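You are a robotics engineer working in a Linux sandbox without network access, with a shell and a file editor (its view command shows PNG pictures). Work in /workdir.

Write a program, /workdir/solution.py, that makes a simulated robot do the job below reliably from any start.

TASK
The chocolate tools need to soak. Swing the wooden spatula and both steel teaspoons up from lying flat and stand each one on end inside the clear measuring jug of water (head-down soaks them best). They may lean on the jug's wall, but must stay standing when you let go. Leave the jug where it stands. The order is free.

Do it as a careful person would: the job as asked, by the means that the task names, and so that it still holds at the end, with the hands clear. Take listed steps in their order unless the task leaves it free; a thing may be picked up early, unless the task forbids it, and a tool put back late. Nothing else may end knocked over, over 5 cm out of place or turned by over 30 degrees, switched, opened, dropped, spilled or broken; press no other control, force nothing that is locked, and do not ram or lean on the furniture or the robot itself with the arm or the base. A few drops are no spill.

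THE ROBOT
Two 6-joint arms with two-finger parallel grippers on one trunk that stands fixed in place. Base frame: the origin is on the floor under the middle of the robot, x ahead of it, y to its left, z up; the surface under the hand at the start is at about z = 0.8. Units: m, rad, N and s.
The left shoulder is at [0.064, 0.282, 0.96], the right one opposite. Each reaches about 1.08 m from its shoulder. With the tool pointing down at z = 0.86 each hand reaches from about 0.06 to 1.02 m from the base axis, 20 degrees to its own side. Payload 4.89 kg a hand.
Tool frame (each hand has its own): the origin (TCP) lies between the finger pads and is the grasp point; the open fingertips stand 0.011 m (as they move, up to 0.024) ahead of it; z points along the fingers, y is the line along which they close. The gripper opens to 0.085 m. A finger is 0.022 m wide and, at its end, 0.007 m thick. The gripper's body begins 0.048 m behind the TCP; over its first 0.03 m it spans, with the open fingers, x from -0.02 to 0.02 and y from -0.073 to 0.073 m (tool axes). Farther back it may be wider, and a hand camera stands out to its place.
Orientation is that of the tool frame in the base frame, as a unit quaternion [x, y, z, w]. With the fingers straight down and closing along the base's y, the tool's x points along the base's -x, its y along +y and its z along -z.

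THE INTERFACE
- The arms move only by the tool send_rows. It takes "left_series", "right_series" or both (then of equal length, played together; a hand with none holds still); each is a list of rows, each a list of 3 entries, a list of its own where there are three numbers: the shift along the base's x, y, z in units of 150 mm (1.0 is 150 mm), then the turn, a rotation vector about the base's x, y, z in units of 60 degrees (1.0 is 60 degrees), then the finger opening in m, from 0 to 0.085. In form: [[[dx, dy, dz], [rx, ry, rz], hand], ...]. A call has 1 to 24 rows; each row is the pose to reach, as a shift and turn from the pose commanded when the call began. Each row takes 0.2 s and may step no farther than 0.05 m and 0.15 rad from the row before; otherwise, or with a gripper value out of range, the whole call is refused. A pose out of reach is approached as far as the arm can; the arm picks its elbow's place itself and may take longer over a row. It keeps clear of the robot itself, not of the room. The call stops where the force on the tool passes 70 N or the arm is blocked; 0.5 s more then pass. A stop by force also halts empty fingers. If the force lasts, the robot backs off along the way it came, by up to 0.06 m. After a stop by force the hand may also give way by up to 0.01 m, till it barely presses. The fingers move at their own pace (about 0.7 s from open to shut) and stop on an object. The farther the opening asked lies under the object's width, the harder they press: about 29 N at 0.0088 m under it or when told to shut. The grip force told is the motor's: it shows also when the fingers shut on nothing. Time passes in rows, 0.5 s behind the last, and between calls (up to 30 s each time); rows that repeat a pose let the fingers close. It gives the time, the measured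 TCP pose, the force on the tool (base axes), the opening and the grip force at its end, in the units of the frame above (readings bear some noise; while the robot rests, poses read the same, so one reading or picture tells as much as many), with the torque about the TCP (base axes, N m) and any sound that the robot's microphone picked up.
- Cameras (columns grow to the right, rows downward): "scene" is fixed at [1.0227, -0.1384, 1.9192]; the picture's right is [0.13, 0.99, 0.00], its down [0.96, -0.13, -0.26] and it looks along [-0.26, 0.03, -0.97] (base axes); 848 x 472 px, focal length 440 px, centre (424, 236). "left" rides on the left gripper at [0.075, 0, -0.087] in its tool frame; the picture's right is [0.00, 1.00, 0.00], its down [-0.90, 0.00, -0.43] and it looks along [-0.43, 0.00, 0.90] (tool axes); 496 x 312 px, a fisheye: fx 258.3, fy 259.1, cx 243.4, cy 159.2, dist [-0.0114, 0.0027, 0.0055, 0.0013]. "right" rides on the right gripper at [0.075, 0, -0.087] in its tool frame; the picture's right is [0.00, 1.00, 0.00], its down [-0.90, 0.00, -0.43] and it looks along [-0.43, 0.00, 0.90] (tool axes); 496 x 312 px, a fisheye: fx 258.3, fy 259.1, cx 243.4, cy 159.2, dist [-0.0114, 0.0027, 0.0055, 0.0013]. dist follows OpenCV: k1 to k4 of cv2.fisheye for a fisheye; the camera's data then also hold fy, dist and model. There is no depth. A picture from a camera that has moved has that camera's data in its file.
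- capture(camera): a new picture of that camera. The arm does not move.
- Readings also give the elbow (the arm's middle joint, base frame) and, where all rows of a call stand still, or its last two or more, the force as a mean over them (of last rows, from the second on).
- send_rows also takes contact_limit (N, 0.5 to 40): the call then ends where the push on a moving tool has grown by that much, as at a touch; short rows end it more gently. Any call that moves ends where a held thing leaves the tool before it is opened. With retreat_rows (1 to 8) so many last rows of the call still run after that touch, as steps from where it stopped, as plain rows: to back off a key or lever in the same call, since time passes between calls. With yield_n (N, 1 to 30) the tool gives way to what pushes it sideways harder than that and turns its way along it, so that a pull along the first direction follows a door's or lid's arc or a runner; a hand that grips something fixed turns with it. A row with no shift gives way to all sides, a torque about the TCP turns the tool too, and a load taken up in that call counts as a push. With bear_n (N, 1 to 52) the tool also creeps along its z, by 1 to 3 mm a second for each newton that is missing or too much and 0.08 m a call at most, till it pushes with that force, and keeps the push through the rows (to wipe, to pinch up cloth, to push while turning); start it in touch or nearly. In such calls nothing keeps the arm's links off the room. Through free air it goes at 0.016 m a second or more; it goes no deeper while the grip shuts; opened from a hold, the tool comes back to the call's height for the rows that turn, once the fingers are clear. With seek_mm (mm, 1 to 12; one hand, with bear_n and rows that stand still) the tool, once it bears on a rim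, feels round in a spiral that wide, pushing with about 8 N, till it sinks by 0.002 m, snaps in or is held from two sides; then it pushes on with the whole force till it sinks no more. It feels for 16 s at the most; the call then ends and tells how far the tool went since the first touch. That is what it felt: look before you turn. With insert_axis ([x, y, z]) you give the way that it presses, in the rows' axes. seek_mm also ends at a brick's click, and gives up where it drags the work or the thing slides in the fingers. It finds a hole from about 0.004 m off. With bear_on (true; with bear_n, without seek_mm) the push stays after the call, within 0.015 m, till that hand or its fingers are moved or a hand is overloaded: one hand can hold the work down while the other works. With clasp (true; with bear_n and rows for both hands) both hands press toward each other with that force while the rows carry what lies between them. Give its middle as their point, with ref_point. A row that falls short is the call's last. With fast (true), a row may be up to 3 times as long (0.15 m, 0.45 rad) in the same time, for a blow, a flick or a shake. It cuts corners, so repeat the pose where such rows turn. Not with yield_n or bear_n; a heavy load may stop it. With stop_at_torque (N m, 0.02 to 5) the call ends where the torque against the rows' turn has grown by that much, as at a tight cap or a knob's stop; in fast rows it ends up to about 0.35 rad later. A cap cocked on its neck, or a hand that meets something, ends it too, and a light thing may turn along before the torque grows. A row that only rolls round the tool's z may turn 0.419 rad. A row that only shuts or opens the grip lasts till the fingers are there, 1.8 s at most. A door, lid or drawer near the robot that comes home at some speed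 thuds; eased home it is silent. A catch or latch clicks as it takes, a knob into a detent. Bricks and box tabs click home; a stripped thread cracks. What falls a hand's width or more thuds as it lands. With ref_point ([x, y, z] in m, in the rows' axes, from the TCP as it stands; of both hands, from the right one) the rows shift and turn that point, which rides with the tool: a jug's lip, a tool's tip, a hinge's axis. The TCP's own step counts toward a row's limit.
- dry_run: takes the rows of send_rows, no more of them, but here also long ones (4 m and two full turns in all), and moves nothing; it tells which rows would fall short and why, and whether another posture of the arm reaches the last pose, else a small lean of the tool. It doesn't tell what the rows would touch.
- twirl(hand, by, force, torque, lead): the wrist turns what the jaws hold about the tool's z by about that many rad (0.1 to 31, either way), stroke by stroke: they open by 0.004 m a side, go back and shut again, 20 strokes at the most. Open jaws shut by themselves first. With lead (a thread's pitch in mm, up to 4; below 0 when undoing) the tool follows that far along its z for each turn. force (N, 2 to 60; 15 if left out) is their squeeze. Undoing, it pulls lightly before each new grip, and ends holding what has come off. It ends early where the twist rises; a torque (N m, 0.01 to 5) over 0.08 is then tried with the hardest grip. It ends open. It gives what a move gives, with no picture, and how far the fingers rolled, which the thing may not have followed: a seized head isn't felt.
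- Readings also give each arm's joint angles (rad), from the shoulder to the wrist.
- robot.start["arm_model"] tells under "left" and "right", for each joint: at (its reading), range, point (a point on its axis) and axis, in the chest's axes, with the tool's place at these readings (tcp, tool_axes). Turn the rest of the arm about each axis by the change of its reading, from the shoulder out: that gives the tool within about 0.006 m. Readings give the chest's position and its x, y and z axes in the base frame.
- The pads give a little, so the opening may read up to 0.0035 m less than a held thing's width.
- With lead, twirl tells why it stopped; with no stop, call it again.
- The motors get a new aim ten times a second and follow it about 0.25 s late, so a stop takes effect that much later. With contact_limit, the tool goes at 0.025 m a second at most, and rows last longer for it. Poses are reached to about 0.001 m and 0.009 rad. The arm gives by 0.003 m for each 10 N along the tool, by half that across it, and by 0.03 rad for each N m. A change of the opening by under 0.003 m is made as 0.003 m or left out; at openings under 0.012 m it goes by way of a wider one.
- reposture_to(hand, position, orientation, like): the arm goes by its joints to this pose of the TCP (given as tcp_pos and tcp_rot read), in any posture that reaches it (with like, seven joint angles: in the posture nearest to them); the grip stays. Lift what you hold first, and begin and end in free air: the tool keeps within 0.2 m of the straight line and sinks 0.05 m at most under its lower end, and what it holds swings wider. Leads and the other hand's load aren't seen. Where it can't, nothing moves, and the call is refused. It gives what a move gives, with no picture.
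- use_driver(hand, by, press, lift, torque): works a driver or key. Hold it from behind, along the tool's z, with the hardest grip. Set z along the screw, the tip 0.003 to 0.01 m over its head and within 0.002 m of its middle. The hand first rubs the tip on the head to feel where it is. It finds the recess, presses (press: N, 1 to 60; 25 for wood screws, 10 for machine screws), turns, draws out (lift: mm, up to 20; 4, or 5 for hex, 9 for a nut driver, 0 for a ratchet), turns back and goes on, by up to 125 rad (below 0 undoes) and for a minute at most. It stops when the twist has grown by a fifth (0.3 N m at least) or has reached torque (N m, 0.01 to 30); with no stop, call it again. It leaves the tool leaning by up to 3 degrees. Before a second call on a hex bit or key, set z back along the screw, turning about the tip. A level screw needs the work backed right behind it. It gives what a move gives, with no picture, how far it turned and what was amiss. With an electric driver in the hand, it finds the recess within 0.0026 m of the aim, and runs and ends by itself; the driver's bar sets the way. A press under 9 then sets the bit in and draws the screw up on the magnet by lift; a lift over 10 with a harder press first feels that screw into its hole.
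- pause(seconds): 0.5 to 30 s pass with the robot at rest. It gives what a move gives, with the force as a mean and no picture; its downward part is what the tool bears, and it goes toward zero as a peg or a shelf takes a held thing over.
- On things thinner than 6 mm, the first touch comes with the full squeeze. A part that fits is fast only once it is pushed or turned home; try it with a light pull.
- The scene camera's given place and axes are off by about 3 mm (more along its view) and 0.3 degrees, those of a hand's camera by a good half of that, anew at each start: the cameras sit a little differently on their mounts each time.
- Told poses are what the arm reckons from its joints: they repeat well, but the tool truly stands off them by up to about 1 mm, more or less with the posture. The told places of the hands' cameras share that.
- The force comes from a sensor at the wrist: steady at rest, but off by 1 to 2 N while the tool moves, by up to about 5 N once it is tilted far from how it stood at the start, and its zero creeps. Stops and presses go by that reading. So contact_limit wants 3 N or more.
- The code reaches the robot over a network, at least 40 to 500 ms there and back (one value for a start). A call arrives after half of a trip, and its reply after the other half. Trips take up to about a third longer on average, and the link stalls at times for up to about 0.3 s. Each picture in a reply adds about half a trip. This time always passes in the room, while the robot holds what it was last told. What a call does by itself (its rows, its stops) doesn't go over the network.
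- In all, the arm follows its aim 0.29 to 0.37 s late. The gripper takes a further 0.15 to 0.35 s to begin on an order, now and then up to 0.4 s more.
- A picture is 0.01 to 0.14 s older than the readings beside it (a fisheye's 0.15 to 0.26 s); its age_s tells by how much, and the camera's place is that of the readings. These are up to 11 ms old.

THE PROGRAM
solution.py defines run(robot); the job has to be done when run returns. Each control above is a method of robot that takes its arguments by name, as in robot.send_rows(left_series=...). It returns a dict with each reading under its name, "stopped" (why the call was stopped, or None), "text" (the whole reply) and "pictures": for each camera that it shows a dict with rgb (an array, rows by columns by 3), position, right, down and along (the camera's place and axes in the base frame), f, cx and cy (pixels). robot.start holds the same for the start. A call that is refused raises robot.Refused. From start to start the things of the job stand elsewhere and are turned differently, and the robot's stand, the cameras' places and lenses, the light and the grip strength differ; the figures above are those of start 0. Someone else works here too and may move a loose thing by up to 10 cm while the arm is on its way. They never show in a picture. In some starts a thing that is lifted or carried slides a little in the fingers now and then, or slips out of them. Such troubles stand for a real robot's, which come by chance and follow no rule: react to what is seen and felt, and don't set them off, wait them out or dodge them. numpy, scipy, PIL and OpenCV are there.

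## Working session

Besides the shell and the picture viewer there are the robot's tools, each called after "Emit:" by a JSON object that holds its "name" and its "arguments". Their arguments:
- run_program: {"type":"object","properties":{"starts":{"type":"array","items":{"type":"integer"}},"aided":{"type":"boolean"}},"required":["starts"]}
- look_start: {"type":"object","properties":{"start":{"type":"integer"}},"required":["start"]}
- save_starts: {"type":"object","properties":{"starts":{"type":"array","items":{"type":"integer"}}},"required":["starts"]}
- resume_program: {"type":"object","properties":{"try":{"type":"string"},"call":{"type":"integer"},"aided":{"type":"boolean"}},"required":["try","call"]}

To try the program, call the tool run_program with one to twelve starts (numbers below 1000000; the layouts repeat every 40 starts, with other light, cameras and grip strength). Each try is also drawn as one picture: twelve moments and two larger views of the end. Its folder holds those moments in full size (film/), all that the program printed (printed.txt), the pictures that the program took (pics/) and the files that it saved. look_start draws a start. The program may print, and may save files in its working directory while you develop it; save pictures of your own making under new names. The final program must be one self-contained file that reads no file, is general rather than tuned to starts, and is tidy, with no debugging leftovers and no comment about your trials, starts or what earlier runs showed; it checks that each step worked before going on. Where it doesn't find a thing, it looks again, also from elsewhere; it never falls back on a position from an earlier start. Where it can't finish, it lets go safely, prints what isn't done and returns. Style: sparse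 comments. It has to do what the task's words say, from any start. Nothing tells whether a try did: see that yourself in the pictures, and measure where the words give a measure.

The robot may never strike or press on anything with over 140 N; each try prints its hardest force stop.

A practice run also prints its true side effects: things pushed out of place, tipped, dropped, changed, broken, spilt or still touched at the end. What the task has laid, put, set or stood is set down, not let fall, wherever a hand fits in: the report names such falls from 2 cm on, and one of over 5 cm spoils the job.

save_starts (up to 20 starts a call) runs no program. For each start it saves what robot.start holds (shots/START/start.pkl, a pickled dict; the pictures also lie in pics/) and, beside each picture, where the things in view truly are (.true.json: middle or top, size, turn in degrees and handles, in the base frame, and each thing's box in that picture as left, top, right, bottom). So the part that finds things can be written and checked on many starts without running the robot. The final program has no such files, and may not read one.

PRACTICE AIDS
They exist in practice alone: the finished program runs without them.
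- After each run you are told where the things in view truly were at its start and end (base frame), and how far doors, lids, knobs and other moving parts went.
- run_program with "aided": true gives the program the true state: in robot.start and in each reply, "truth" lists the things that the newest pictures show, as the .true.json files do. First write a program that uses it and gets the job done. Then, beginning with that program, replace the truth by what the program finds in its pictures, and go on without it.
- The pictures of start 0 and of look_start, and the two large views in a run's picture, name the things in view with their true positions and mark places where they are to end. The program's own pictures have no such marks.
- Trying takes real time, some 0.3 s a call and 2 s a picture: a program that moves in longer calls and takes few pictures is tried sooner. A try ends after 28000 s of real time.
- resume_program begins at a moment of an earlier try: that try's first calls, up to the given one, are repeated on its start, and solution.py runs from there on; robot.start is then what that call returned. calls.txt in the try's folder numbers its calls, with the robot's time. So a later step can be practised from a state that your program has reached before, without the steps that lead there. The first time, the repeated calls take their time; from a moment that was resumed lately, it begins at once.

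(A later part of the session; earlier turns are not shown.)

```bash
cd /workdir; grep -vE "FIND_" runs/025_start29/log.txt | cut -c1-230 | sed -n '1,75p'
```

```text
 108.8 PIC 1 scene survey L[1.171, 0.191, 0.807] y122 t18 z[0.796, 0.819] J[0.699, -0.238, 0.872] y-62 t0 z[0.8, 0.945] R[1.061, -0.177, 0.807] y-72 t5 z[0.799, 0.815] W[0.801, 0.082, 0.806] y37 t0 z[0.8, 0.811]
 114.2   rows survey/find_jug/look_at_jug/go r 12 [0.6673, -0.2294, 1.1302] gap 0.0853 F [0.2, 1.0, -0.1]  
 115.6 PIC 2 right survey/find_jug/look_at_jug L[1.171, 0.191, 0.807] y122 t18 z[0.796, 0.819] J[0.699, -0.238, 0.872] y-62 t0 z[0.8, 0.945] R[1.061, -0.177, 0.807] y-72 t5 z[0.799, 0.815] W[0.801, 0.082, 0.806] y37 t0 z[0.8, 0.81
 115.6 SURVEY teaspoon(1.173 0.193 y122 s0.77) 24.1s
 115.6 PLAN [None, None] 3.5s
 129.8   rows rake_in/overlook/go/park r 12 [0.4835, -0.5994, 1.1801] gap 0.0853 F [0.8, 1.2, -1.1]  
 135.1   rows rake_in/overlook/go l 14 [0.8393, 0.2616, 1.14] gap 0.0853 F [-0.2, -0.2, 0.0]  
 136.6 PIC 3 left rake_in/overlook L[1.171, 0.191, 0.807] y122 t18 z[0.796, 0.819] J[0.699, -0.238, 0.872] y-62 t0 z[0.8, 0.945] R[1.061, -0.177, 0.807] y-72 t5 z[0.799, 0.815] W[0.801, 0.082, 0.806] y37 t0 z[0.8, 0.811]
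 136.6 SPOT_AGAIN teaspoon(1.171 0.191 y122 s0.68) 4.5s
 136.6 RAKE rake([1.076 0.182 0.94 ] z[ 0.97  0.09 -0.24] stroke[-0.109 -0.011 -0.   ] c0.61) 0.0s
 136.6 RAKE rake([1.078 0.192 0.944] z[ 0.93 -0.   -0.37] stroke[-0.11  0.   -0.  ] c0.49) 0.0s
 136.6 RAKE rake([1.064 0.192 0.961] z[ 0.97 -0.   -0.24] stroke[-0.11  0.   -0.  ] c0.49) 0.0s
 136.6 RAKE rake([1.046 0.192 0.949] z[ 0.96 -0.   -0.28] stroke[-0.11  0.   -0.  ] c0.49) 0.0s
 136.6 RAKE rake([1.05  0.192 0.981] z[ 0.97 -0.   -0.24] stroke[-0.11  0.   -0.  ] c0.49) 0.0s
 136.6 RAKE rake([1.03  0.192 0.968] z[ 0.96 -0.   -0.28] stroke[-0.11  0.   -0.  ] c0.49) 0.0s
 136.6 RAKE None 0.0s
 136.6 RAKE None 0.0s
 136.6 RAKE None 0.0s
 136.6 RAKE None 0.0s
 136.6 RAKE None 0.0s
 136.6 RAKE None 0.0s
 136.6 PLAN [Grip(left u-0.040 tilt48 rev0 skew-10 c0.51), None] 0.1s
 146.9   rows rake_in/take/hover_over/go l 24 [0.7607, 0.0525, 0.965] gap 0.0853 F [2.2, -0.3, 0.4]  
 148.4 PIC 4 left rake_in/take/hover_over L[1.171, 0.191, 0.807] y122 t18 z[0.796, 0.819] J[0.699, -0.238, 0.872] y-62 t0 z[0.8, 0.945] R[1.061, -0.177, 0.807] y-72 t5 z[0.799, 0.815] W[0.801, 0.082, 0.806] y37 t0 z[0.8, 0.811]
 148.4 SPOT_AGAIN spatula(0.801 0.081 y38 s0.68) 1.8s
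 154.3   rows rake_in/take/pick_up l 4 [0.7602, 0.0513, 0.8742] gap 0.0443 F [1.9, -0.3, 0.6]  
 155.6   rows rake_in/take/pick_up l 1 [0.7612, 0.0521, 0.8478] gap 0.0443 F [1.8, -0.5, 0.5]  
 160.3   rows rake_in/take/pick_up l 17 [0.7625, 0.052, 0.8228] gap 0.0443 F [1.5, -0.9, 1.3] TOUCH 
 161.6   rows rake_in/take/pick_up l 1 [0.7625, 0.052, 0.8228] gap 0.0443 F [1.8, -0.8, 1.0]  
 163.6   rows rake_in/take/pick_up l 1 [0.7615, 0.0522, 0.8238] gap 0.0364 F [1.9, -0.8, 0.4]  
 165.3   rows rake_in/take/pick_up l 1 [0.7615, 0.0523, 0.8251] gap 0.0119 F [2.4, -0.7, 2.9]  
 167.6   rows rake_in/take/pick_up l 3 [0.7612, 0.0524, 0.8542] gap 0.0115 F [2.0, -0.9, -0.2]  
 169.9   rows rake_in/take/pick_up l 3 [0.76, 0.0517, 0.9239] gap 0.0115 F [2.1, -0.5, -0.7]  
 176.3   rows rake_in/go l 24 [1.03, 0.1626, 1.0711] gap 0.0115 F [2.0, -1.4, -0.9]  
 179.0   rows rake_in/go l 5 [1.0762, 0.1828, 1.0405] gap 0.0115 F [2.2, -1.1, -0.8]  
 185.8   rows rake_in l 21 [1.0766, 0.1819, 0.9383] gap 0.0115 F [3.0, -1.2, 0.3]  
 192.7   rows rake_in l 22 [0.9672, 0.1711, 0.9397] gap 0.0115 F [3.1, -1.0, -1.0]  
 195.8   rows clear_hands/withdraw l 7 [0.9668, 0.1714, 1.0401] gap 0.0115 F [2.4, -1.3, -1.4]  
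 202.3   rows clear_hands/withdraw/lay_down/go l 24 [0.7877, 0.067, 1.022] gap 0.0115 F [2.3, -0.7, -0.4]  
 204.9   rows clear_hands/withdraw/lay_down/go l 5 [0.76, 0.052, 0.9655] gap 0.0115 F [2.1, 0.0, 0.2]  
 207.3   rows clear_hands/withdraw/lay_down l 4 [0.7599, 0.0519, 0.8546] gap 0.0115 F [1.5, -0.5, 0.2]  
 212.6   rows clear_hands/withdraw/lay_down/set_down l 19 [0.7606, 0.0517, 0.825] gap 0.0115 F [1.9, -0.6, 1.1] TOUCH 
 213.9   rows clear_hands/withdraw/lay_down/set_down l 1 [0.7605, 0.0516, 0.8258] gap 0.0115 F [1.9, -1.1, 0.1]  
 215.9   rows clear_hands/withdraw/lay_down/set_down l 1 [0.7605, 0.0516, 0.826] gap 0.0335 F [1.8, -1.1, 0.2]  
 218.0   rows clear_hands/withdraw/lay_down/set_down l 2 [0.7601, 0.0518, 0.8658] gap 0.0335 F [1.7, -0.4, -0.1]  
 224.5   rows clear_hands/withdraw/park l 24 [0.5394, 0.4879, 1.1166] gap 0.0853 F [0.6, -0.3, -0.2]  
 227.6   rows clear_hands/withdraw/park l 7 [0.4834, 0.5993, 1.18] gap 0.0853 F [-0.3, -0.7, -0.2]  
 229.1 PIC 5 scene survey L[1.108, 0.179, 0.807] y108 t13 z[0.797, 0.818] J[0.699, -0.238, 0.872] y-62 t0 z[0.8, 0.945] R[1.061, -0.177, 0.807] y-72 t5 z[0.799, 0.815] W[0.803, 0.076, 0.806] y28 t0 z[0.8, 0.811]
 229.1 SURVEY teaspoon(1.111 0.182 y110 s0.81) 10.0s
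 229.1 PLAN [Hook(left u0.046 tilt48 rev0 skew-96 c1.82) beside 0.000, teaspoon(1.067 0.157 y110 s1.00)] 1.5s
 229.1 PLAN [Hook(left u0.046 tilt48 rev0 skew-96 c1.82) beside 0.000, teaspoon(1.067 0.157 y110 s1.00)] 2.9s
 246.4   rows take/hover_over/go l 24 [0.8723, 0.316, 0.9961] gap 0.0853 F [0.9, -0.7, 0.1]  
 250.0   rows take/hover_over/go l 9 [1.0238, 0.2079, 0.9245] gap 0.0853 F [1.7, -0.4, 0.2]  
 251.5 PIC 6 left take/hover_over L[1.108, 0.179, 0.807] y108 t13 z[0.797, 0.818] J[0.699, -0.238, 0.872] y-62 t0 z[0.8, 0.945] R[1.061, -0.177, 0.807] y-72 t5 z[0.799, 0.815] W[0.803, 0.076, 0.806] y28 t0 z[0.8, 0.811]
 251.5 SPOT_AGAIN teaspoon(1.109 0.179 y111 s0.73) 2.2s
 257.3   rows take/drag l 3 [1.0858, 0.2215, 0.8745] gap 0.0 F [1.2, -1.1, 0.3]  
 258.6   rows take/drag l 1 [1.0854, 0.2201, 0.8546] gap 0.0 F [1.5, -1.0, 0.4]  
 263.6   rows take/drag l 19 [1.0854, 0.221, 0.8291] gap 0.0 F [1.5, -1.0, 1.3] TOUCH 
 268.4   rows take/drag l 15 [1.0353, 0.1948, 0.8292] gap 0.0 F [2.0, -0.5, -0.1]  
 270.4   rows take/drag l 2 [1.0352, 0.1951, 0.868] gap 0.0 F [1.3, -1.0, -0.5]  
 272.1   rows clear_hands/withdraw l 1 [1.0353, 0.195, 0.8683] gap 0.0158 F [1.5, -0.8, -0.6]  
 274.3   rows clear_hands/withdraw l 3 [1.0356, 0.1949, 0.9104] gap 0.0158 F [1.8, -1.0, -0.4]  
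 280.9   rows clear_hands/withdraw/park l 24 [0.6236, 0.497, 1.1109] gap 0.085 F [0.9, -0.6, -0.2]  
 284.3   rows clear_hands/withdraw/park l 9 [0.4842, 0.5983, 1.1802] gap 0.085 F [0.4, -0.7, 0.0]  
 285.8 PIC 7 scene survey L[1.101, 0.175, 0.807] y119 t18 z[0.796, 0.819] J[0.699, -0.238, 0.872] y-62 t0 z[0.8, 0.945] R[1.061, -0.177, 0.807] y-72 t5 z[0.799, 0.815] W[0.803, 0.076, 0.806] y28 t0 z[0.8, 0.811]
 285.8 SURVEY teaspoon(1.102 0.178 y118 s0.77) 9.5s
 285.8 PLAN [Grip(left u-0.012 tilt48 rev1 skew40 c2.19), teaspoon(0.751 0.200 y100 s1.00)] 1.6s
 285.8 PLAN [Grip(left u-0.012 tilt48 rev1 skew40 c2.19), teaspoon(0.751 0.200 y100 s1.00)] 1.5s
 302.8   rows take/hover_over/go l 22 [1.0719, 0.1836, 0.9254] gap 0.085 F [0.6, -0.8, -0.4]  
 304.3 PIC 8 left take/hover_over L[1.101, 0.175, 0.807] y119 t18 z[0.796, 0.819] J[0.699, -0.238, 0.872] y-62 t0 z[0.8, 0.945] R[1.061, -0.177, 0.807] y-72 t5 z[0.799, 0.815] W[0.803, 0.076, 0.806] y28 t0 z[0.8, 0.811]
 304.3 SPOT_AGAIN teaspoon(1.100 0.176 y119 s0.71) 4.0s
 309.9   rows take/pick_up l 2 [1.0955, 0.1692, 0.8742] gap 0.0608 F [0.4, -0.9, -0.3]  
 311.5   rows take/pick_up l 1 [1.0991, 0.1672, 0.8463] gap 0.0608 F [0.4, -1.3, -0.6]  
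 316.3   rows take/pick_up l 17 [1.1011, 0.1675, 0.8206] gap 0.0608 F [-0.1, -0.7, 0.5] TOUCH 
 318.7   rows take/pick_up l 1 [1.1001, 0.1667, 0.8207] gap 0.0608 F [0.9, -0.7, -0.3]  
```

View /workdir/runs/025_start29/film.png

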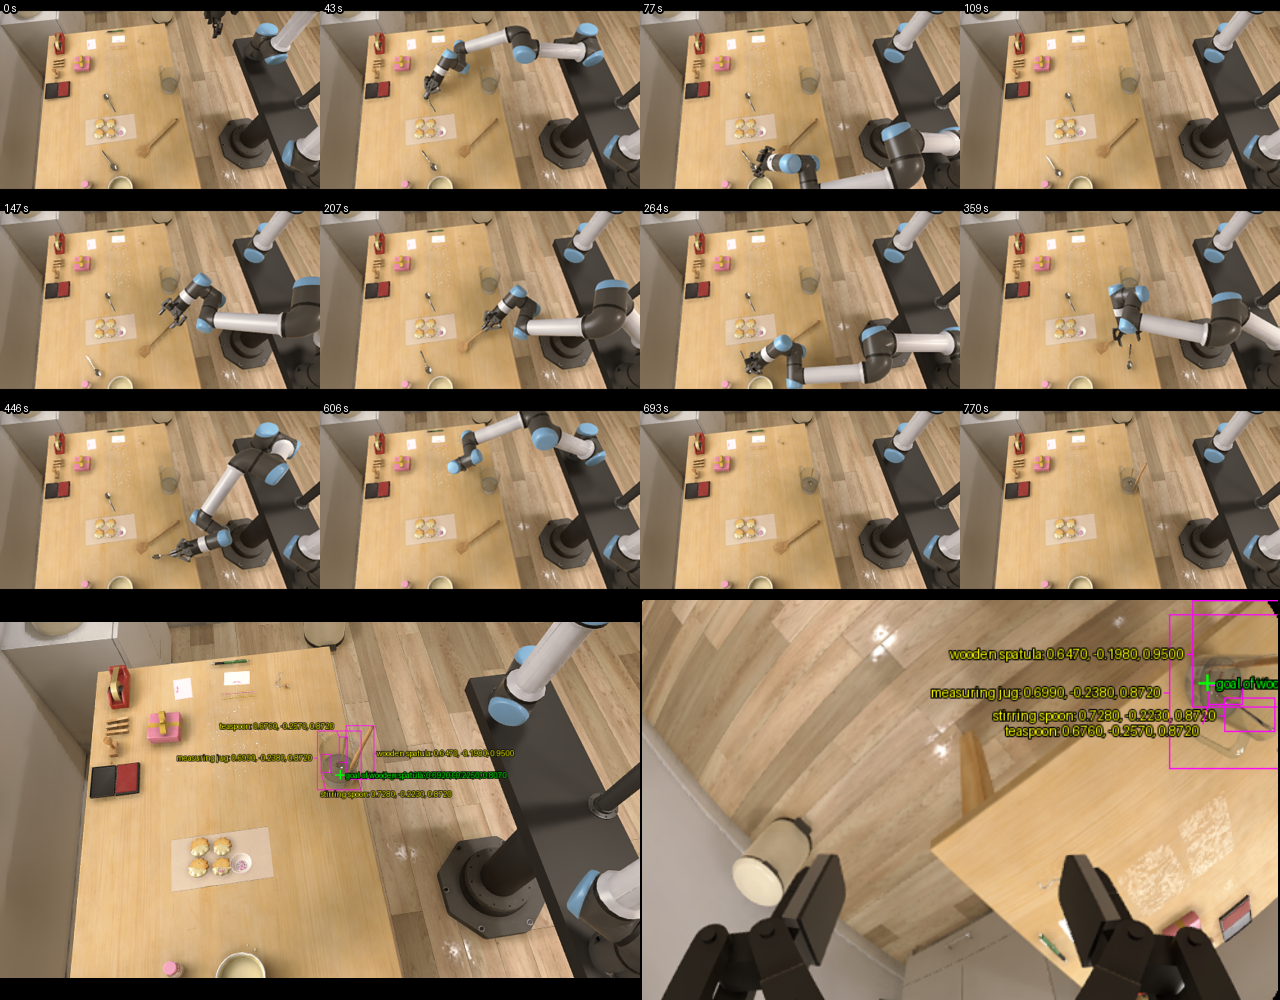

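```bash
cd /workdir/dev; ls; wc -l src/*.py; cat build.sh; cat zz_force2.py; ls ../runs | tail -20
```

```text
build.sh
cam.py
data.py
dbg.py
e1.py
e2.py
e3.py
e4.py
ed.py
evalplan.py
evalsee.py
featview.py
fit_held.py
fit_lean.py
fit_lean2.py
held.pkl
held_data.py
inhand.py
kin.py
lib.py
m0.png
m12.png
m16.png
m4.png
m8.png
mont.py
o1
p1.txt
p1o.txt
p2.txt
p2o.txt
sheet.py
show.py
src
src_v1
src_v2
src_v3
src_v4
src_v5
src_v6
story.py
t1.py
t10.py
t11.py
t12.py
t13.py
t14.py
t15.py
t16.py
t17.py
t18.py
t19.py
t2.py
t20.py
t21.py
t22.py
t23.py
t24.py
t25.py
t26.py
t27.py
t28.py
t29.py
t3.py
t30.py
t31.py
t4.py
t5.py
t6.py
t7.py
t8.py
t9.py
tops.py
z.png
z2.png
zoom.py
zz_force.py
zz_force2.py
  147 src/a_head.py
  276 src/b_see.py
  203 src/c_arm.py
  377 src/d_plan.py
  363 src/e_job.py
  122 src/z_debug.py
 1488 total
#!/bin/bash
cd /workdir/dev
if [ "$1" = final ]; then cat src/[a-y]_*.py > ../solution.py; else cat src/[a-z]_*.py > ../solution.py; fi
python -m py_compile ../solution.py && wc -l ../solution.py


_plain_next = Job.stand_next
_raked = []


def _forced_next(self):
    tool = self.survey()
    if tool.shape is SPOON and np.linalg.norm(tool.position - self.nearest(tool.position).base) > 1.0 and len(_raked) < 6:
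        _raked.append(tool)
        return self.rake_in(tool)
    finals = self.room.finals(self.arms, tool.shape)
    if pick := self.take(tool, finals):
        self.put_in(pick.arm, pick.grip)


Job.stand_next = _forced_next
022_start132
022_start133
022_start134
022_start135
022_start136
022_start137
022_start138
022_start179
023_start20
023_start21
023_start22
023_start23
023_start24
023_start25
023_start26
023_start27
023_start28
023_start29
024_start29
025_start29
```

```bash
cd /workdir/dev; cat src/a_head.py; cat src/e_job.py
```

```text
"""Stand the wooden spatula and both teaspoons head-down in the measuring jug.

Each tool is pinched by its handle with the hand leaning toward the head, swung upright and
lowered until it touches the jug's floor. A tool that cannot be pinched that way where it
lies is first laid on a bare spot nearer the robot, or dragged a little with a fingertip.
"""
from collections import Counter
from contextlib import suppress
from dataclasses import dataclass
from functools import cache, partial
from itertools import chain, product

import cv2
import numpy as np
from scipy import ndimage
from scipy.spatial.transform import Rotation

UP = np.array([0.0, 0.0, 1.0])
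TABLE = 0.8
COMPASS = np.radians(np.arange(0, 360, 3))

JUG_FLOOR, JUG_WATER, JUG_RIM = TABLE + 0.006, TABLE + 0.05, TABLE + 0.145
BASE_RADIUS, WATER_RADIUS, RIM_RADIUS = 0.047, 0.049, 0.0595


def heading(angle):
    angle = np.asarray(angle, float)
    return np.stack([np.cos(angle), np.sin(angle), np.zeros_like(angle)], -1)


def bearing(vector):
    return np.arctan2(vector[..., 1], vector[..., 0])


def dot(a, b):
    return (a * b).sum(-1)


def unit(vector):
    return vector / np.linalg.norm(vector, axis=-1, keepdims=True)


def wrap(angle):
    return (angle + np.pi) % (2 * np.pi) - np.pi


def grid(*axes):
    return np.array(list(product(*axes)), float)


def span(half, step):
    return np.arange(-round(half / step), round(half / step) + 1) * step


def level_axes(yaw):
    along = heading(yaw)
    return np.stack([along, np.cross(UP, along), np.broadcast_to(UP, along.shape)], -1)


def carried(position, axes, points):
    """Points of a moving frame, for any number of its poses."""
    return np.asarray(position)[..., None, :] + points @ np.swapaxes(axes, -1, -2)


class Shape:
    """A flat-lying tool: half width and height along its axis, with the head toward +x."""

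    def __init__(self, name, colour, trust, profile, parts):
        self.name, self.colour, self.trust, self.parts = name, colour, trust, parts
        self.stations, self.widths, self.heights = np.array(profile).T / 1000
        self.end = self.stations[-1]
        self.tip = np.array([self.end, 0, self.heights[-1]])
        along = np.linspace(-self.end, self.end, round(2 * self.end / 0.01) + 1)
        self.points = np.array([[u, side * self.width(u), self.height(u)] for u in along for side in (-1, 1)])

    def width(self, u):
        return np.interp(u, self.stations, self.widths)

    def height(self, u):
        return np.interp(u, self.stations, self.heights)

    @cache
    def outline(self, start=-1, stop=1):
        """Evenly spaced points round the tool's edge, the edge's direction at each, and points just outside."""
        side = np.column_stack([self.stations, self.widths])
        corners = np.vstack([side, side[::-1] * [1, -1], side[:1]])
        way = np.concatenate([[0], np.cumsum(np.linalg.norm(np.diff(corners, axis=0), axis=1))])
        marks = np.linspace(0, way[-1], 160, endpoint=False)
        u, v = (np.interp(marks, way, c) for c in corners.T)
        angles = np.arctan2(np.roll(v, -1) - np.roll(v, 1), np.roll(u, -1) - np.roll(u, 1))
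        keep = (u >= start) & (u < stop)
        points = np.column_stack([u, v, self.height(u)])[keep]
        return points, angles[keep], points + 0.016 * heading(angles[keep] + np.pi / 2)

    @cache
    def patch(self, start, stop, blur):
        """Points on and around a stretch of the tool, and how far the tool covers each."""
        reach = self.width(np.linspace(start, stop, 20)).max() + 0.008
        u, v = grid(np.linspace(start, stop, 28), np.linspace(-reach, reach, 19)).T
        inside = np.minimum(self.width(u) - np.abs(v), self.end - np.abs(u))
        return np.column_stack([u, v, self.height(u)]), np.clip(0.5 + inside / blur, 0, 1)


SPOON = Shape("teaspoon", "steel", 0.6,
              [(-70, 2, 2), (-66, 4.5, 2), (-55, 4.6, 1), (-45, 4.4, 2), (-30, 3.7, 4.5), (-10, 2.7, 9),
               (10, 2, 12), (22, 2.3, 13), (27, 8, 12), (35, 13, 11), (45, 14.5, 11), (57, 12.5, 11),
               (66, 7, 11), (70, 1, 11)],
              [(-0.088, -0.035), (-0.035, 0.02), (0.018, 0.08)])
SPATULA = Shape("spatula", "red", 0.25,
                [(-148.5, 2, 7), (-143, 6.5, 7), (-135, 7.5, 7), (-125, 6.5, 7), (-115, 5, 6), (70, 5, 6),
                 (78, 7, 6), (100, 26, 6), (110, 28, 6), (143, 26, 6), (148.5, 15, 6)],
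                [(-0.162, -0.06), (-0.06, 0.07), (0.07, 0.162)])
FACE_DOWN = Rotation.from_euler("Y", 0.07).as_matrix() * [1, 1, -1]


@dataclass
class Lying:
    shape: Shape
    position: np.ndarray
    yaw: float
    score: float = 1.0

    @property
    def points(self):
        return carried(self.position, level_axes(self.yaw), self.shape.points)

    def covers(self, places, margin):
        x, y, _ = np.moveaxis((places - self.position) @ level_axes(self.yaw), -1, 0)
        return (np.abs(x) < self.shape.end + margin) & (np.abs(y) < self.shape.width(x) + margin)


@dataclass
class Standing:
    shape: Shape
    side: float
    seen: bool


@dataclass
class Jug:
    position: np.ndarray
    yaw: float
    score: float = 1.0


def apart(a, b):
    return np.linalg.norm(a.position - b.position)


# ---------------------------------------------------------------- the job

LIKELY = {SPOON: 0.55, SPATULA: 0.43}
SURE = {SPOON: 0.48, SPATULA: 0.42}
WIDEST_GAP = {SPOON: 0.0105, SPATULA: 0.016}
JUG_SURE, STANDS_SURE = 0.22, 0.35
ROLLED_GAP = 0.0042
NEAR, REACH = 1.0, 1.19
SWEEP = grid((0.78, 0.95), (-0.3, 0.0, 0.3), (TABLE,))
NOTHING = np.empty((0, 3))


class Job:
    def __init__(self, robot):
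        self.robot, self.readings = robot, dict(robot.start)
        self.troubles = (Interrupted, robot.Refused)
        self.arms = [Arm(robot, side, self.readings) for side in ("left", "right")]
        self.standing, self.misses = [], []
        self.room = self.jug_in_scene = self.taken = None
        self.rolls = self.vain_searches = 0

    @property
    def todo(self):
        done = Counter(tool.shape for tool in self.standing if tool.seen)
        return list((Counter([SPOON, SPOON, SPATULA]) - done).elements())

    def view(self, camera, low, high, cell):
        self.readings.update(self.robot.pause(seconds=0.5))
        picture = self.robot.capture(camera=camera)["pictures"][camera]
        hidden = np.any([silhouette(picture, *arm.balls()) for arm in self.arms], 0)
        return TopView({**picture, "hidden": hidden}, low, high, cell)

    def close_view(self, arm, middle, half):
        return self.view(arm.side, middle - half, middle + half, 0.001)

    def nearest(self, place):
        return min(self.arms, key=lambda arm: np.linalg.norm(arm.base - place))

    def go(self, arm, position, axes, held=NOTHING):
        for other in self.arms:
            if other is not arm:
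                self.park(other)
        goal = arm.solve(position, axes)
        if not np.isfinite(strain(goal)):
            raise Interrupted(f"the {arm.side} hand cannot reach {position.round(2)}")
        opening = 0.0 if len(held) else WIDE
        arm.follow(self.room.route(arm, goal, np.vstack([hand_points(opening, 0.02), held])), opening)

    def park(self, arm):
        if np.abs(arm.joints - arm.home).max() > 0.1 and not arm.holds:
            arm.follow(self.room.route(arm, arm.home, hand_points(WIDE, 0.02)), WIDE)

    def overlook(self, place, half):
        """A view of a stretch of the table from a hand's camera high above it."""
        arm = self.nearest(place)
        inward, back = bearing(arm.base - place), np.array([0.13, 0.2, 0.27, 0.34])
        position, axes = place + back[:, None] * heading(inward) + 0.34 * UP, tool_axes(inward, 0.26 - 2 * back)
        best = np.argmin(strain(arm.solve(position, axes)) + back)
        self.go(arm, position[best], axes[best])
        return self.close_view(arm, place, half)

    def sweep(self):
        for place in SWEEP:
            with suppress(Interrupted):
                yield self.overlook(place, 0.3)

    def find_jug(self, scene):
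        """Settle where the jug stands, unless the scene camera shows it unmoved."""
        in_scene = scene.find_jug()
        if self.jug_in_scene and apart(in_scene, self.jug_in_scene) < 0.005:
            return
        self.room = Room(scene, in_scene, self.standing)
        for guess in chain([in_scene], (view.find_jug() for view in self.sweep())):
            if guess.score > JUG_SURE:
                self.room, arm = Room(scene, guess, self.standing), self.nearest(guess.position)
                with suppress(Interrupted):
                    self.look_at_jug(arm, bearing(arm.base - guess.position))
                    self.jug_in_scene = in_scene
                    return
        raise Interrupted("the jug is nowhere to be seen")

    def look_at_jug(self, arm, yaw, held=NOTHING):
        """Bring the jug's place up to date from above; gives the view."""
        for rank in (0, 2, 4, 0):
            poses, jug = self.room.lookouts(arm, yaw, held), self.room.jug
            if not poses:
                break
            self.go(arm, *poses[rank % len(poses)], held)
            view = self.close_view(arm, jug.position, 0.22)
            seen = view.find_jug()
            if seen.score > JUG_SURE + 0.5 * apart(seen, jug):
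                self.room.jug = Jug(seen.position, jug.yaw)
                if apart(seen, jug) < 0.025:
                    return view
        self.jug_in_scene = None
        raise Interrupted("the jug is not where it seemed")

    def candidates(self, view, shape, known):
        """What may be a tool that still lies on the table and is no part of a known one; the likeliest first."""
        def merit(tool):
            return tool.score + 0.03 * self.vain_searches - 0.12 * sum(apart(tool, miss) < 0.03 for miss in self.misses)

        found = [tool for tool in view.find_tools(shape)
                 if merit(tool) > LIKELY[shape] and not view.behind(self.room.jug, tool.position, 0.055)
                 and not any(other.covers(tool.points, 0.015).mean() > 0.8 for other in known)
                 and np.hypot(*(tool.points - self.nearest(tool.position).base).T[:2]).min() < REACH]
        return sorted(found, key=merit, reverse=True)[:self.todo.count(shape)]

    def survey(self):
        """The tool to take next: a teaspoon while one is left, as the spatula would stand in the hand's way."""
        scene = self.view("scene", (0.36, -0.7), (1.3, 0.75), 0.002)
        self.find_jug(scene)
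        shapes, known = dict.fromkeys(self.todo), []
        for shape in reversed(shapes):
            known += self.candidates(scene, shape, known)
        for shape in shapes:
            likely = [tool for tool in known if tool.shape is shape]
            for found in chain([likely], (self.candidates(view, shape, known) for view in self.sweep())):
                if found:
                    others = [tool for tool in known if tool is not found[0]]
                    self.room = Room(scene, self.room.jug, self.standing, [found[0], *others])
                    return found[0]
        self.vain_searches += 1
        self.misses.clear()
        for shape in shapes:
            self.recount(shape)
        raise Interrupted("no tool in sight on the table")

    def spot_again(self, view, tool):
        """The tool as a close view shows it; elsewhere than it was, and most of all on another, it must match well."""
        def merit(seen):
            moved = np.clip(apart(seen, tool) / 0.03 - 0.5, 0, 1)
            overlap = max((other.covers(seen.points, 0.02).mean() for other in self.room.others), default=0)
            return seen.score - moved * (0.1 + 0.2 * overlap)

        best = max(view.find_tools(tool.shape, 30), key=merit)
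        return best if merit(best) > SURE[tool.shape] else None

    def hover_over(self, tool, finals, patience):
        """Bring a hand over a tool; gives the pick, the tool as seen from there, and where to move it first."""
        for _ in range(5):
            pick, spot = self.room.plan(self.arms, tool, finals, patience)
            if pick is None:
                break
            position, axes = pick.pose(tool)
            self.go(pick.arm, position + pick.grip.hover(axes), axes)
            half = tool.shape.end + 0.13
            seen = self.spot_again(self.close_view(pick.arm, tool.position, half), tool)
            if seen and self.still_fits(pick, tool, seen):
                return pick, seen, spot
            if not seen:
                pick.arm.failures[pick.grip] += 1
                seen = self.spot_again(self.overlook(tool.position, half), tool)
            if not seen:
                break
            tool = seen
        self.misses.append(tool)
        raise Interrupted(f"no {tool.shape.name} to take hold of at {tool.position.round(2)}")

    def still_fits(self, pick, planned, seen):
        cost = self.room.reach_down(pick.arm, pick.grip, seen.position[None], np.array([seen.yaw]), pick.skew)[0]
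        return apart(planned, seen) < 0.025 and abs(wrap(planned.yaw - seen.yaw)) < 0.2 and cost < pick.cost + 1

    def drag(self, pick, tool, spot):
        arm, shift = pick.arm, spot.position - tool.position
        position, axes = pick.pose(tool)
        position = position - 0.004 * unit(shift)
        arm.failures[pick.grip.station, pick.grip.beside] += 1
        arm.move(position + 0.05 * UP, axes, 0.0)
        arm.move(position + 0.03 * UP)
        if arm.feel(position - 0.006 * UP, 0.002):
            arm.feel(arm.position + 1.2 * shift, 0.004, 15)
        arm.move(arm.position + 0.04 * UP)

    def pick_up(self, pick, tool):
        arm, grip = pick.arm, pick.grip
        position, axes = pick.pose(tool)
        arm.move(position + 0.05 * UP, axes, grip.opening(pick.skew))
        touch = position + (fingertip(0.01) - fingertip(arm.opening)) * axes[:, 2]
        arm.move(touch + 0.025 * UP, axes)
        on_table = arm.feel(touch - 0.008 * UP, 0.002) and arm.position[2] < touch[2] + 0.004
        if on_table:
            arm.move(arm.position + 0.0005 * UP)
            arm.pinch()
            if arm.gap > WIDEST_GAP[tool.shape]:
                arm.grip(max(0.034, arm.gap + 0.01))
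                self.misses.append(tool)
        self.taken = grip, position, axes
        if not arm.holds:
            arm.failures[grip] += 1
            raise Interrupted(f"missed the {tool.shape.name}" if on_table else "the fingers did not meet the table")
        arm.move(arm.position + 0.03 * UP, step=0.012)
        arm.move(position + 0.1 * UP, step=0.025)
        if not arm.holds:
            raise Interrupted(f"lost the {tool.shape.name}")

    def lay_down(self, arm, grip, position, axes):
        self.go(arm, position + grip.hover(axes), axes, grip.held())
        arm.move(position + 0.03 * UP)
        self.set_down(arm, position - 0.006 * UP)

    def set_down(self, arm, lowest):
        arm.feel(lowest, 0.002)
        arm.move(arm.position + 0.001 * UP)
        arm.grip(0.034)
        arm.move(arm.position + 0.04 * UP)

    def check_hold(self, arm, shape):
        """A teaspoon that has rolled onto its faces between the pads would topple when let go."""
        if not arm.holds:
            raise Interrupted(f"lost the {shape.name}")
        if arm.gap < ROLLED_GAP and self.rolls < 12:
            self.rolls += 1
            raise Interrupted(f"the {shape.name} has rolled in the fingers")

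    def put_in(self, arm, taken):
        grip, blocked = taken, []
        for _ in range(4):
            self.check_hold(arm, grip.shape)
            stand = self.room.stand(arm, grip, blocked)
            if stand:
                yaw = stand.side + np.pi * (stand.axes[:, 0] @ heading(stand.side) < 0)
                picture = self.look_at_jug(arm, yaw, grip.held()).picture
                self.check_hold(arm, grip.shape)
                grip = taken.as_seen(picture, arm.position, arm.axes)
                stand = self.room.stand(arm, grip, blocked)
            if not stand:
                break
            self.go(arm, stand.position + ABOVE_JUG, stand.axes, grip.held())
            self.check_hold(arm, grip.shape)
            if self.lower(arm, stand):
                self.check_hold(arm, grip.shape)
                return self.let_go(arm, stand)
            blocked.append(stand)
            arm.move(stand.position + ABOVE_JUG, step=0.015)
        raise Interrupted(f"the {grip.shape.name} does not get down to the jug's floor")

    def lower(self, arm, stand):
        """Lower the held tool; gives whether it now rests on the floor with the jug's water round it."""
        if arm.feel(stand.position + 0.016 * UP, 0.02) or not arm.feel(stand.position - 0.018 * UP, 0.0013, 3):
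            return False
        place = self.room.jug.position
        return arm.position[2] < stand.position[2] + 0.013 and self.close_view(arm, place, 0.2).shows_water(place)

    def let_go(self, arm, stand):
        arm.move(arm.position + 0.0005 * UP)
        arm.grip(0.016 if stand.shape is SPOON else 0.045)
        self.standing.append(Standing(stand.shape, stand.side, seen=False))
        arm.move(arm.position + stand.retreat, step=0.015)
        if stand.shape is SPOON:
            arm.move(arm.position + 0.06 * UP)
            view = self.look_at_jug(arm, stand.side + np.pi)
        else:
            view = self.close_view(arm, self.room.jug.position, 0.3)
        if not self.confirm(view, stand.shape, stand.side + span(0.4, 0.02)):
            self.recount(stand.shape)

    def confirm(self, view, shape, sides):
        """Gives whether the view shows one more tool standing in the jug on one of these sides, and notes it."""
        for other in self.standing:
            sides = sides[np.abs(wrap(sides - other.side)) >= 0.6 * other.seen]
        side, match = view.find_standing(shape, self.room.jug, sides) if len(sides) else (0, 0)
        if match > STANDS_SURE:
            self.standing[:] = [other for other in self.standing if other.seen or other.shape is not shape]
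            self.standing.append(Standing(shape, side, seen=True))
        return match > STANDS_SURE

    def recount(self, shape):
        """Look across the jug from all round for a tool that is not accounted for."""
        self.clear_hands()
        arm = self.nearest(self.room.jug.position)
        for turn in (0, 1.6, -1.6, np.pi):
            view = self.look_at_jug(arm, bearing(arm.base - self.room.jug.position) + turn)
            if self.confirm(view, shape, bearing(self.room.jug.position - view.camera) + span(1.0, 0.02)):
                return

    def take(self, tool, finals):
        """Work toward holding a tool in one of the final grips; gives the pick once it is held so."""
        for patience in (0.9, 2.0, 4.0, 8.0):
            pick, tool, spot = self.hover_over(tool, finals, patience)
            if isinstance(pick.grip, Hook):
                self.drag(pick, tool, spot)
                break
            self.pick_up(pick, tool)
            if spot is None:
                return pick
            self.lay_down(pick.arm, pick.grip, *pick.grip.pose(spot.position, level_axes(spot.yaw)))
            tool = spot
        return None

    def rake_in(self, far):
        """Draw a teaspoon that no fingertip reaches nearer with the spatula."""
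        room = self.room
        tools = sorted(room.others, key=lambda tool: tool.shape is SPOON)
        spoon = self.spot_again(self.overlook(far.position, 0.2), far)
        if not (spoon and tools and tools[0].shape is SPATULA):
            self.misses.append(far)
            raise Interrupted(f"no teaspoon within reach at {far.position.round(2)}")
        rakes = {(arm, grip): room.rake(arm, grip, spoon) for arm, grip in product(self.arms, raking_grips())}
        finals = [(arm, grip, rake.cost) for (arm, grip), rake in rakes.items() if rake]
        self.room = Room(room.view, room.jug, self.standing, [*tools, spoon])
        pick = self.take(tools[0], finals) if finals else None
        if pick or not finals:
            self.misses.append(far)
        if pick:
            arm, rake = pick.arm, rakes[pick.arm, pick.grip]
            self.go(arm, rake.position + ABOVE_TABLE, rake.axes, pick.grip.held())
            arm.feel(rake.position, 0.005)
            arm.feel(arm.position + rake.stroke, 0.005, 8)

    def stand_next(self):
        tool = self.survey()
        finals = self.room.finals(self.arms, tool.shape)
        far = tool.shape is SPOON and np.linalg.norm(tool.position - self.nearest(tool.position).base) > NEAR
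        if far and self.room.plan(self.arms, tool, finals, 8.0)[0] is None:
            self.rake_in(tool)
        elif pick := self.take(tool, finals):
            self.put_in(pick.arm, pick.grip)

    def withdraw(self, arm):
        """Rise clear of the table and the jug, lay a tool that is still held back where it was, and park."""
        if arm.opening == 0 and not arm.holds:
            arm.grip(0.016)
        points = np.vstack([hand_points(arm.opening, 0.02), self.taken[0].held() if arm.holds else NOTHING])
        points = carried(arm.position, arm.axes, points)
        near_jug = np.linalg.norm((points - self.room.jug.position)[:, :2], axis=1) < RIM_RADIUS
        rise = (np.where(near_jug, JUG_RIM, CLUTTER_TOP) + 0.02 - points[:, 2]).max()
        if rise > 0:
            arm.line(arm.position + rise * UP, step=0.015)
        if arm.holds:
            self.lay_down(arm, *self.taken)
        self.park(arm)

    def clear_hands(self):
        for arm, tries_left in product(self.arms, (2, 1, 0)):
            try:
                self.withdraw(arm)
            except self.troubles as trouble:
                print("Backing off:", trouble)
                with suppress(*self.troubles):
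                    if arm.holds and not tries_left:
                        self.set_down(arm, np.array([*arm.position[:2], TABLE]))
                    arm.line(arm.position + 0.05 * UP, step=0.02)

    def run(self):
        for _ in range(60):
            try:
                self.stand_next()
            except self.troubles as trouble:
                print("Trying again:", trouble)
            self.clear_hands()
            if not self.todo or self.vain_searches == 4:
                break
        if self.todo:
            print("Not seen standing in the jug:", ", ".join(shape.name for shape in self.todo))
        else:
            print("The spatula and both teaspoons stand in the jug.")


def run(robot):
    Job(robot).run()
```

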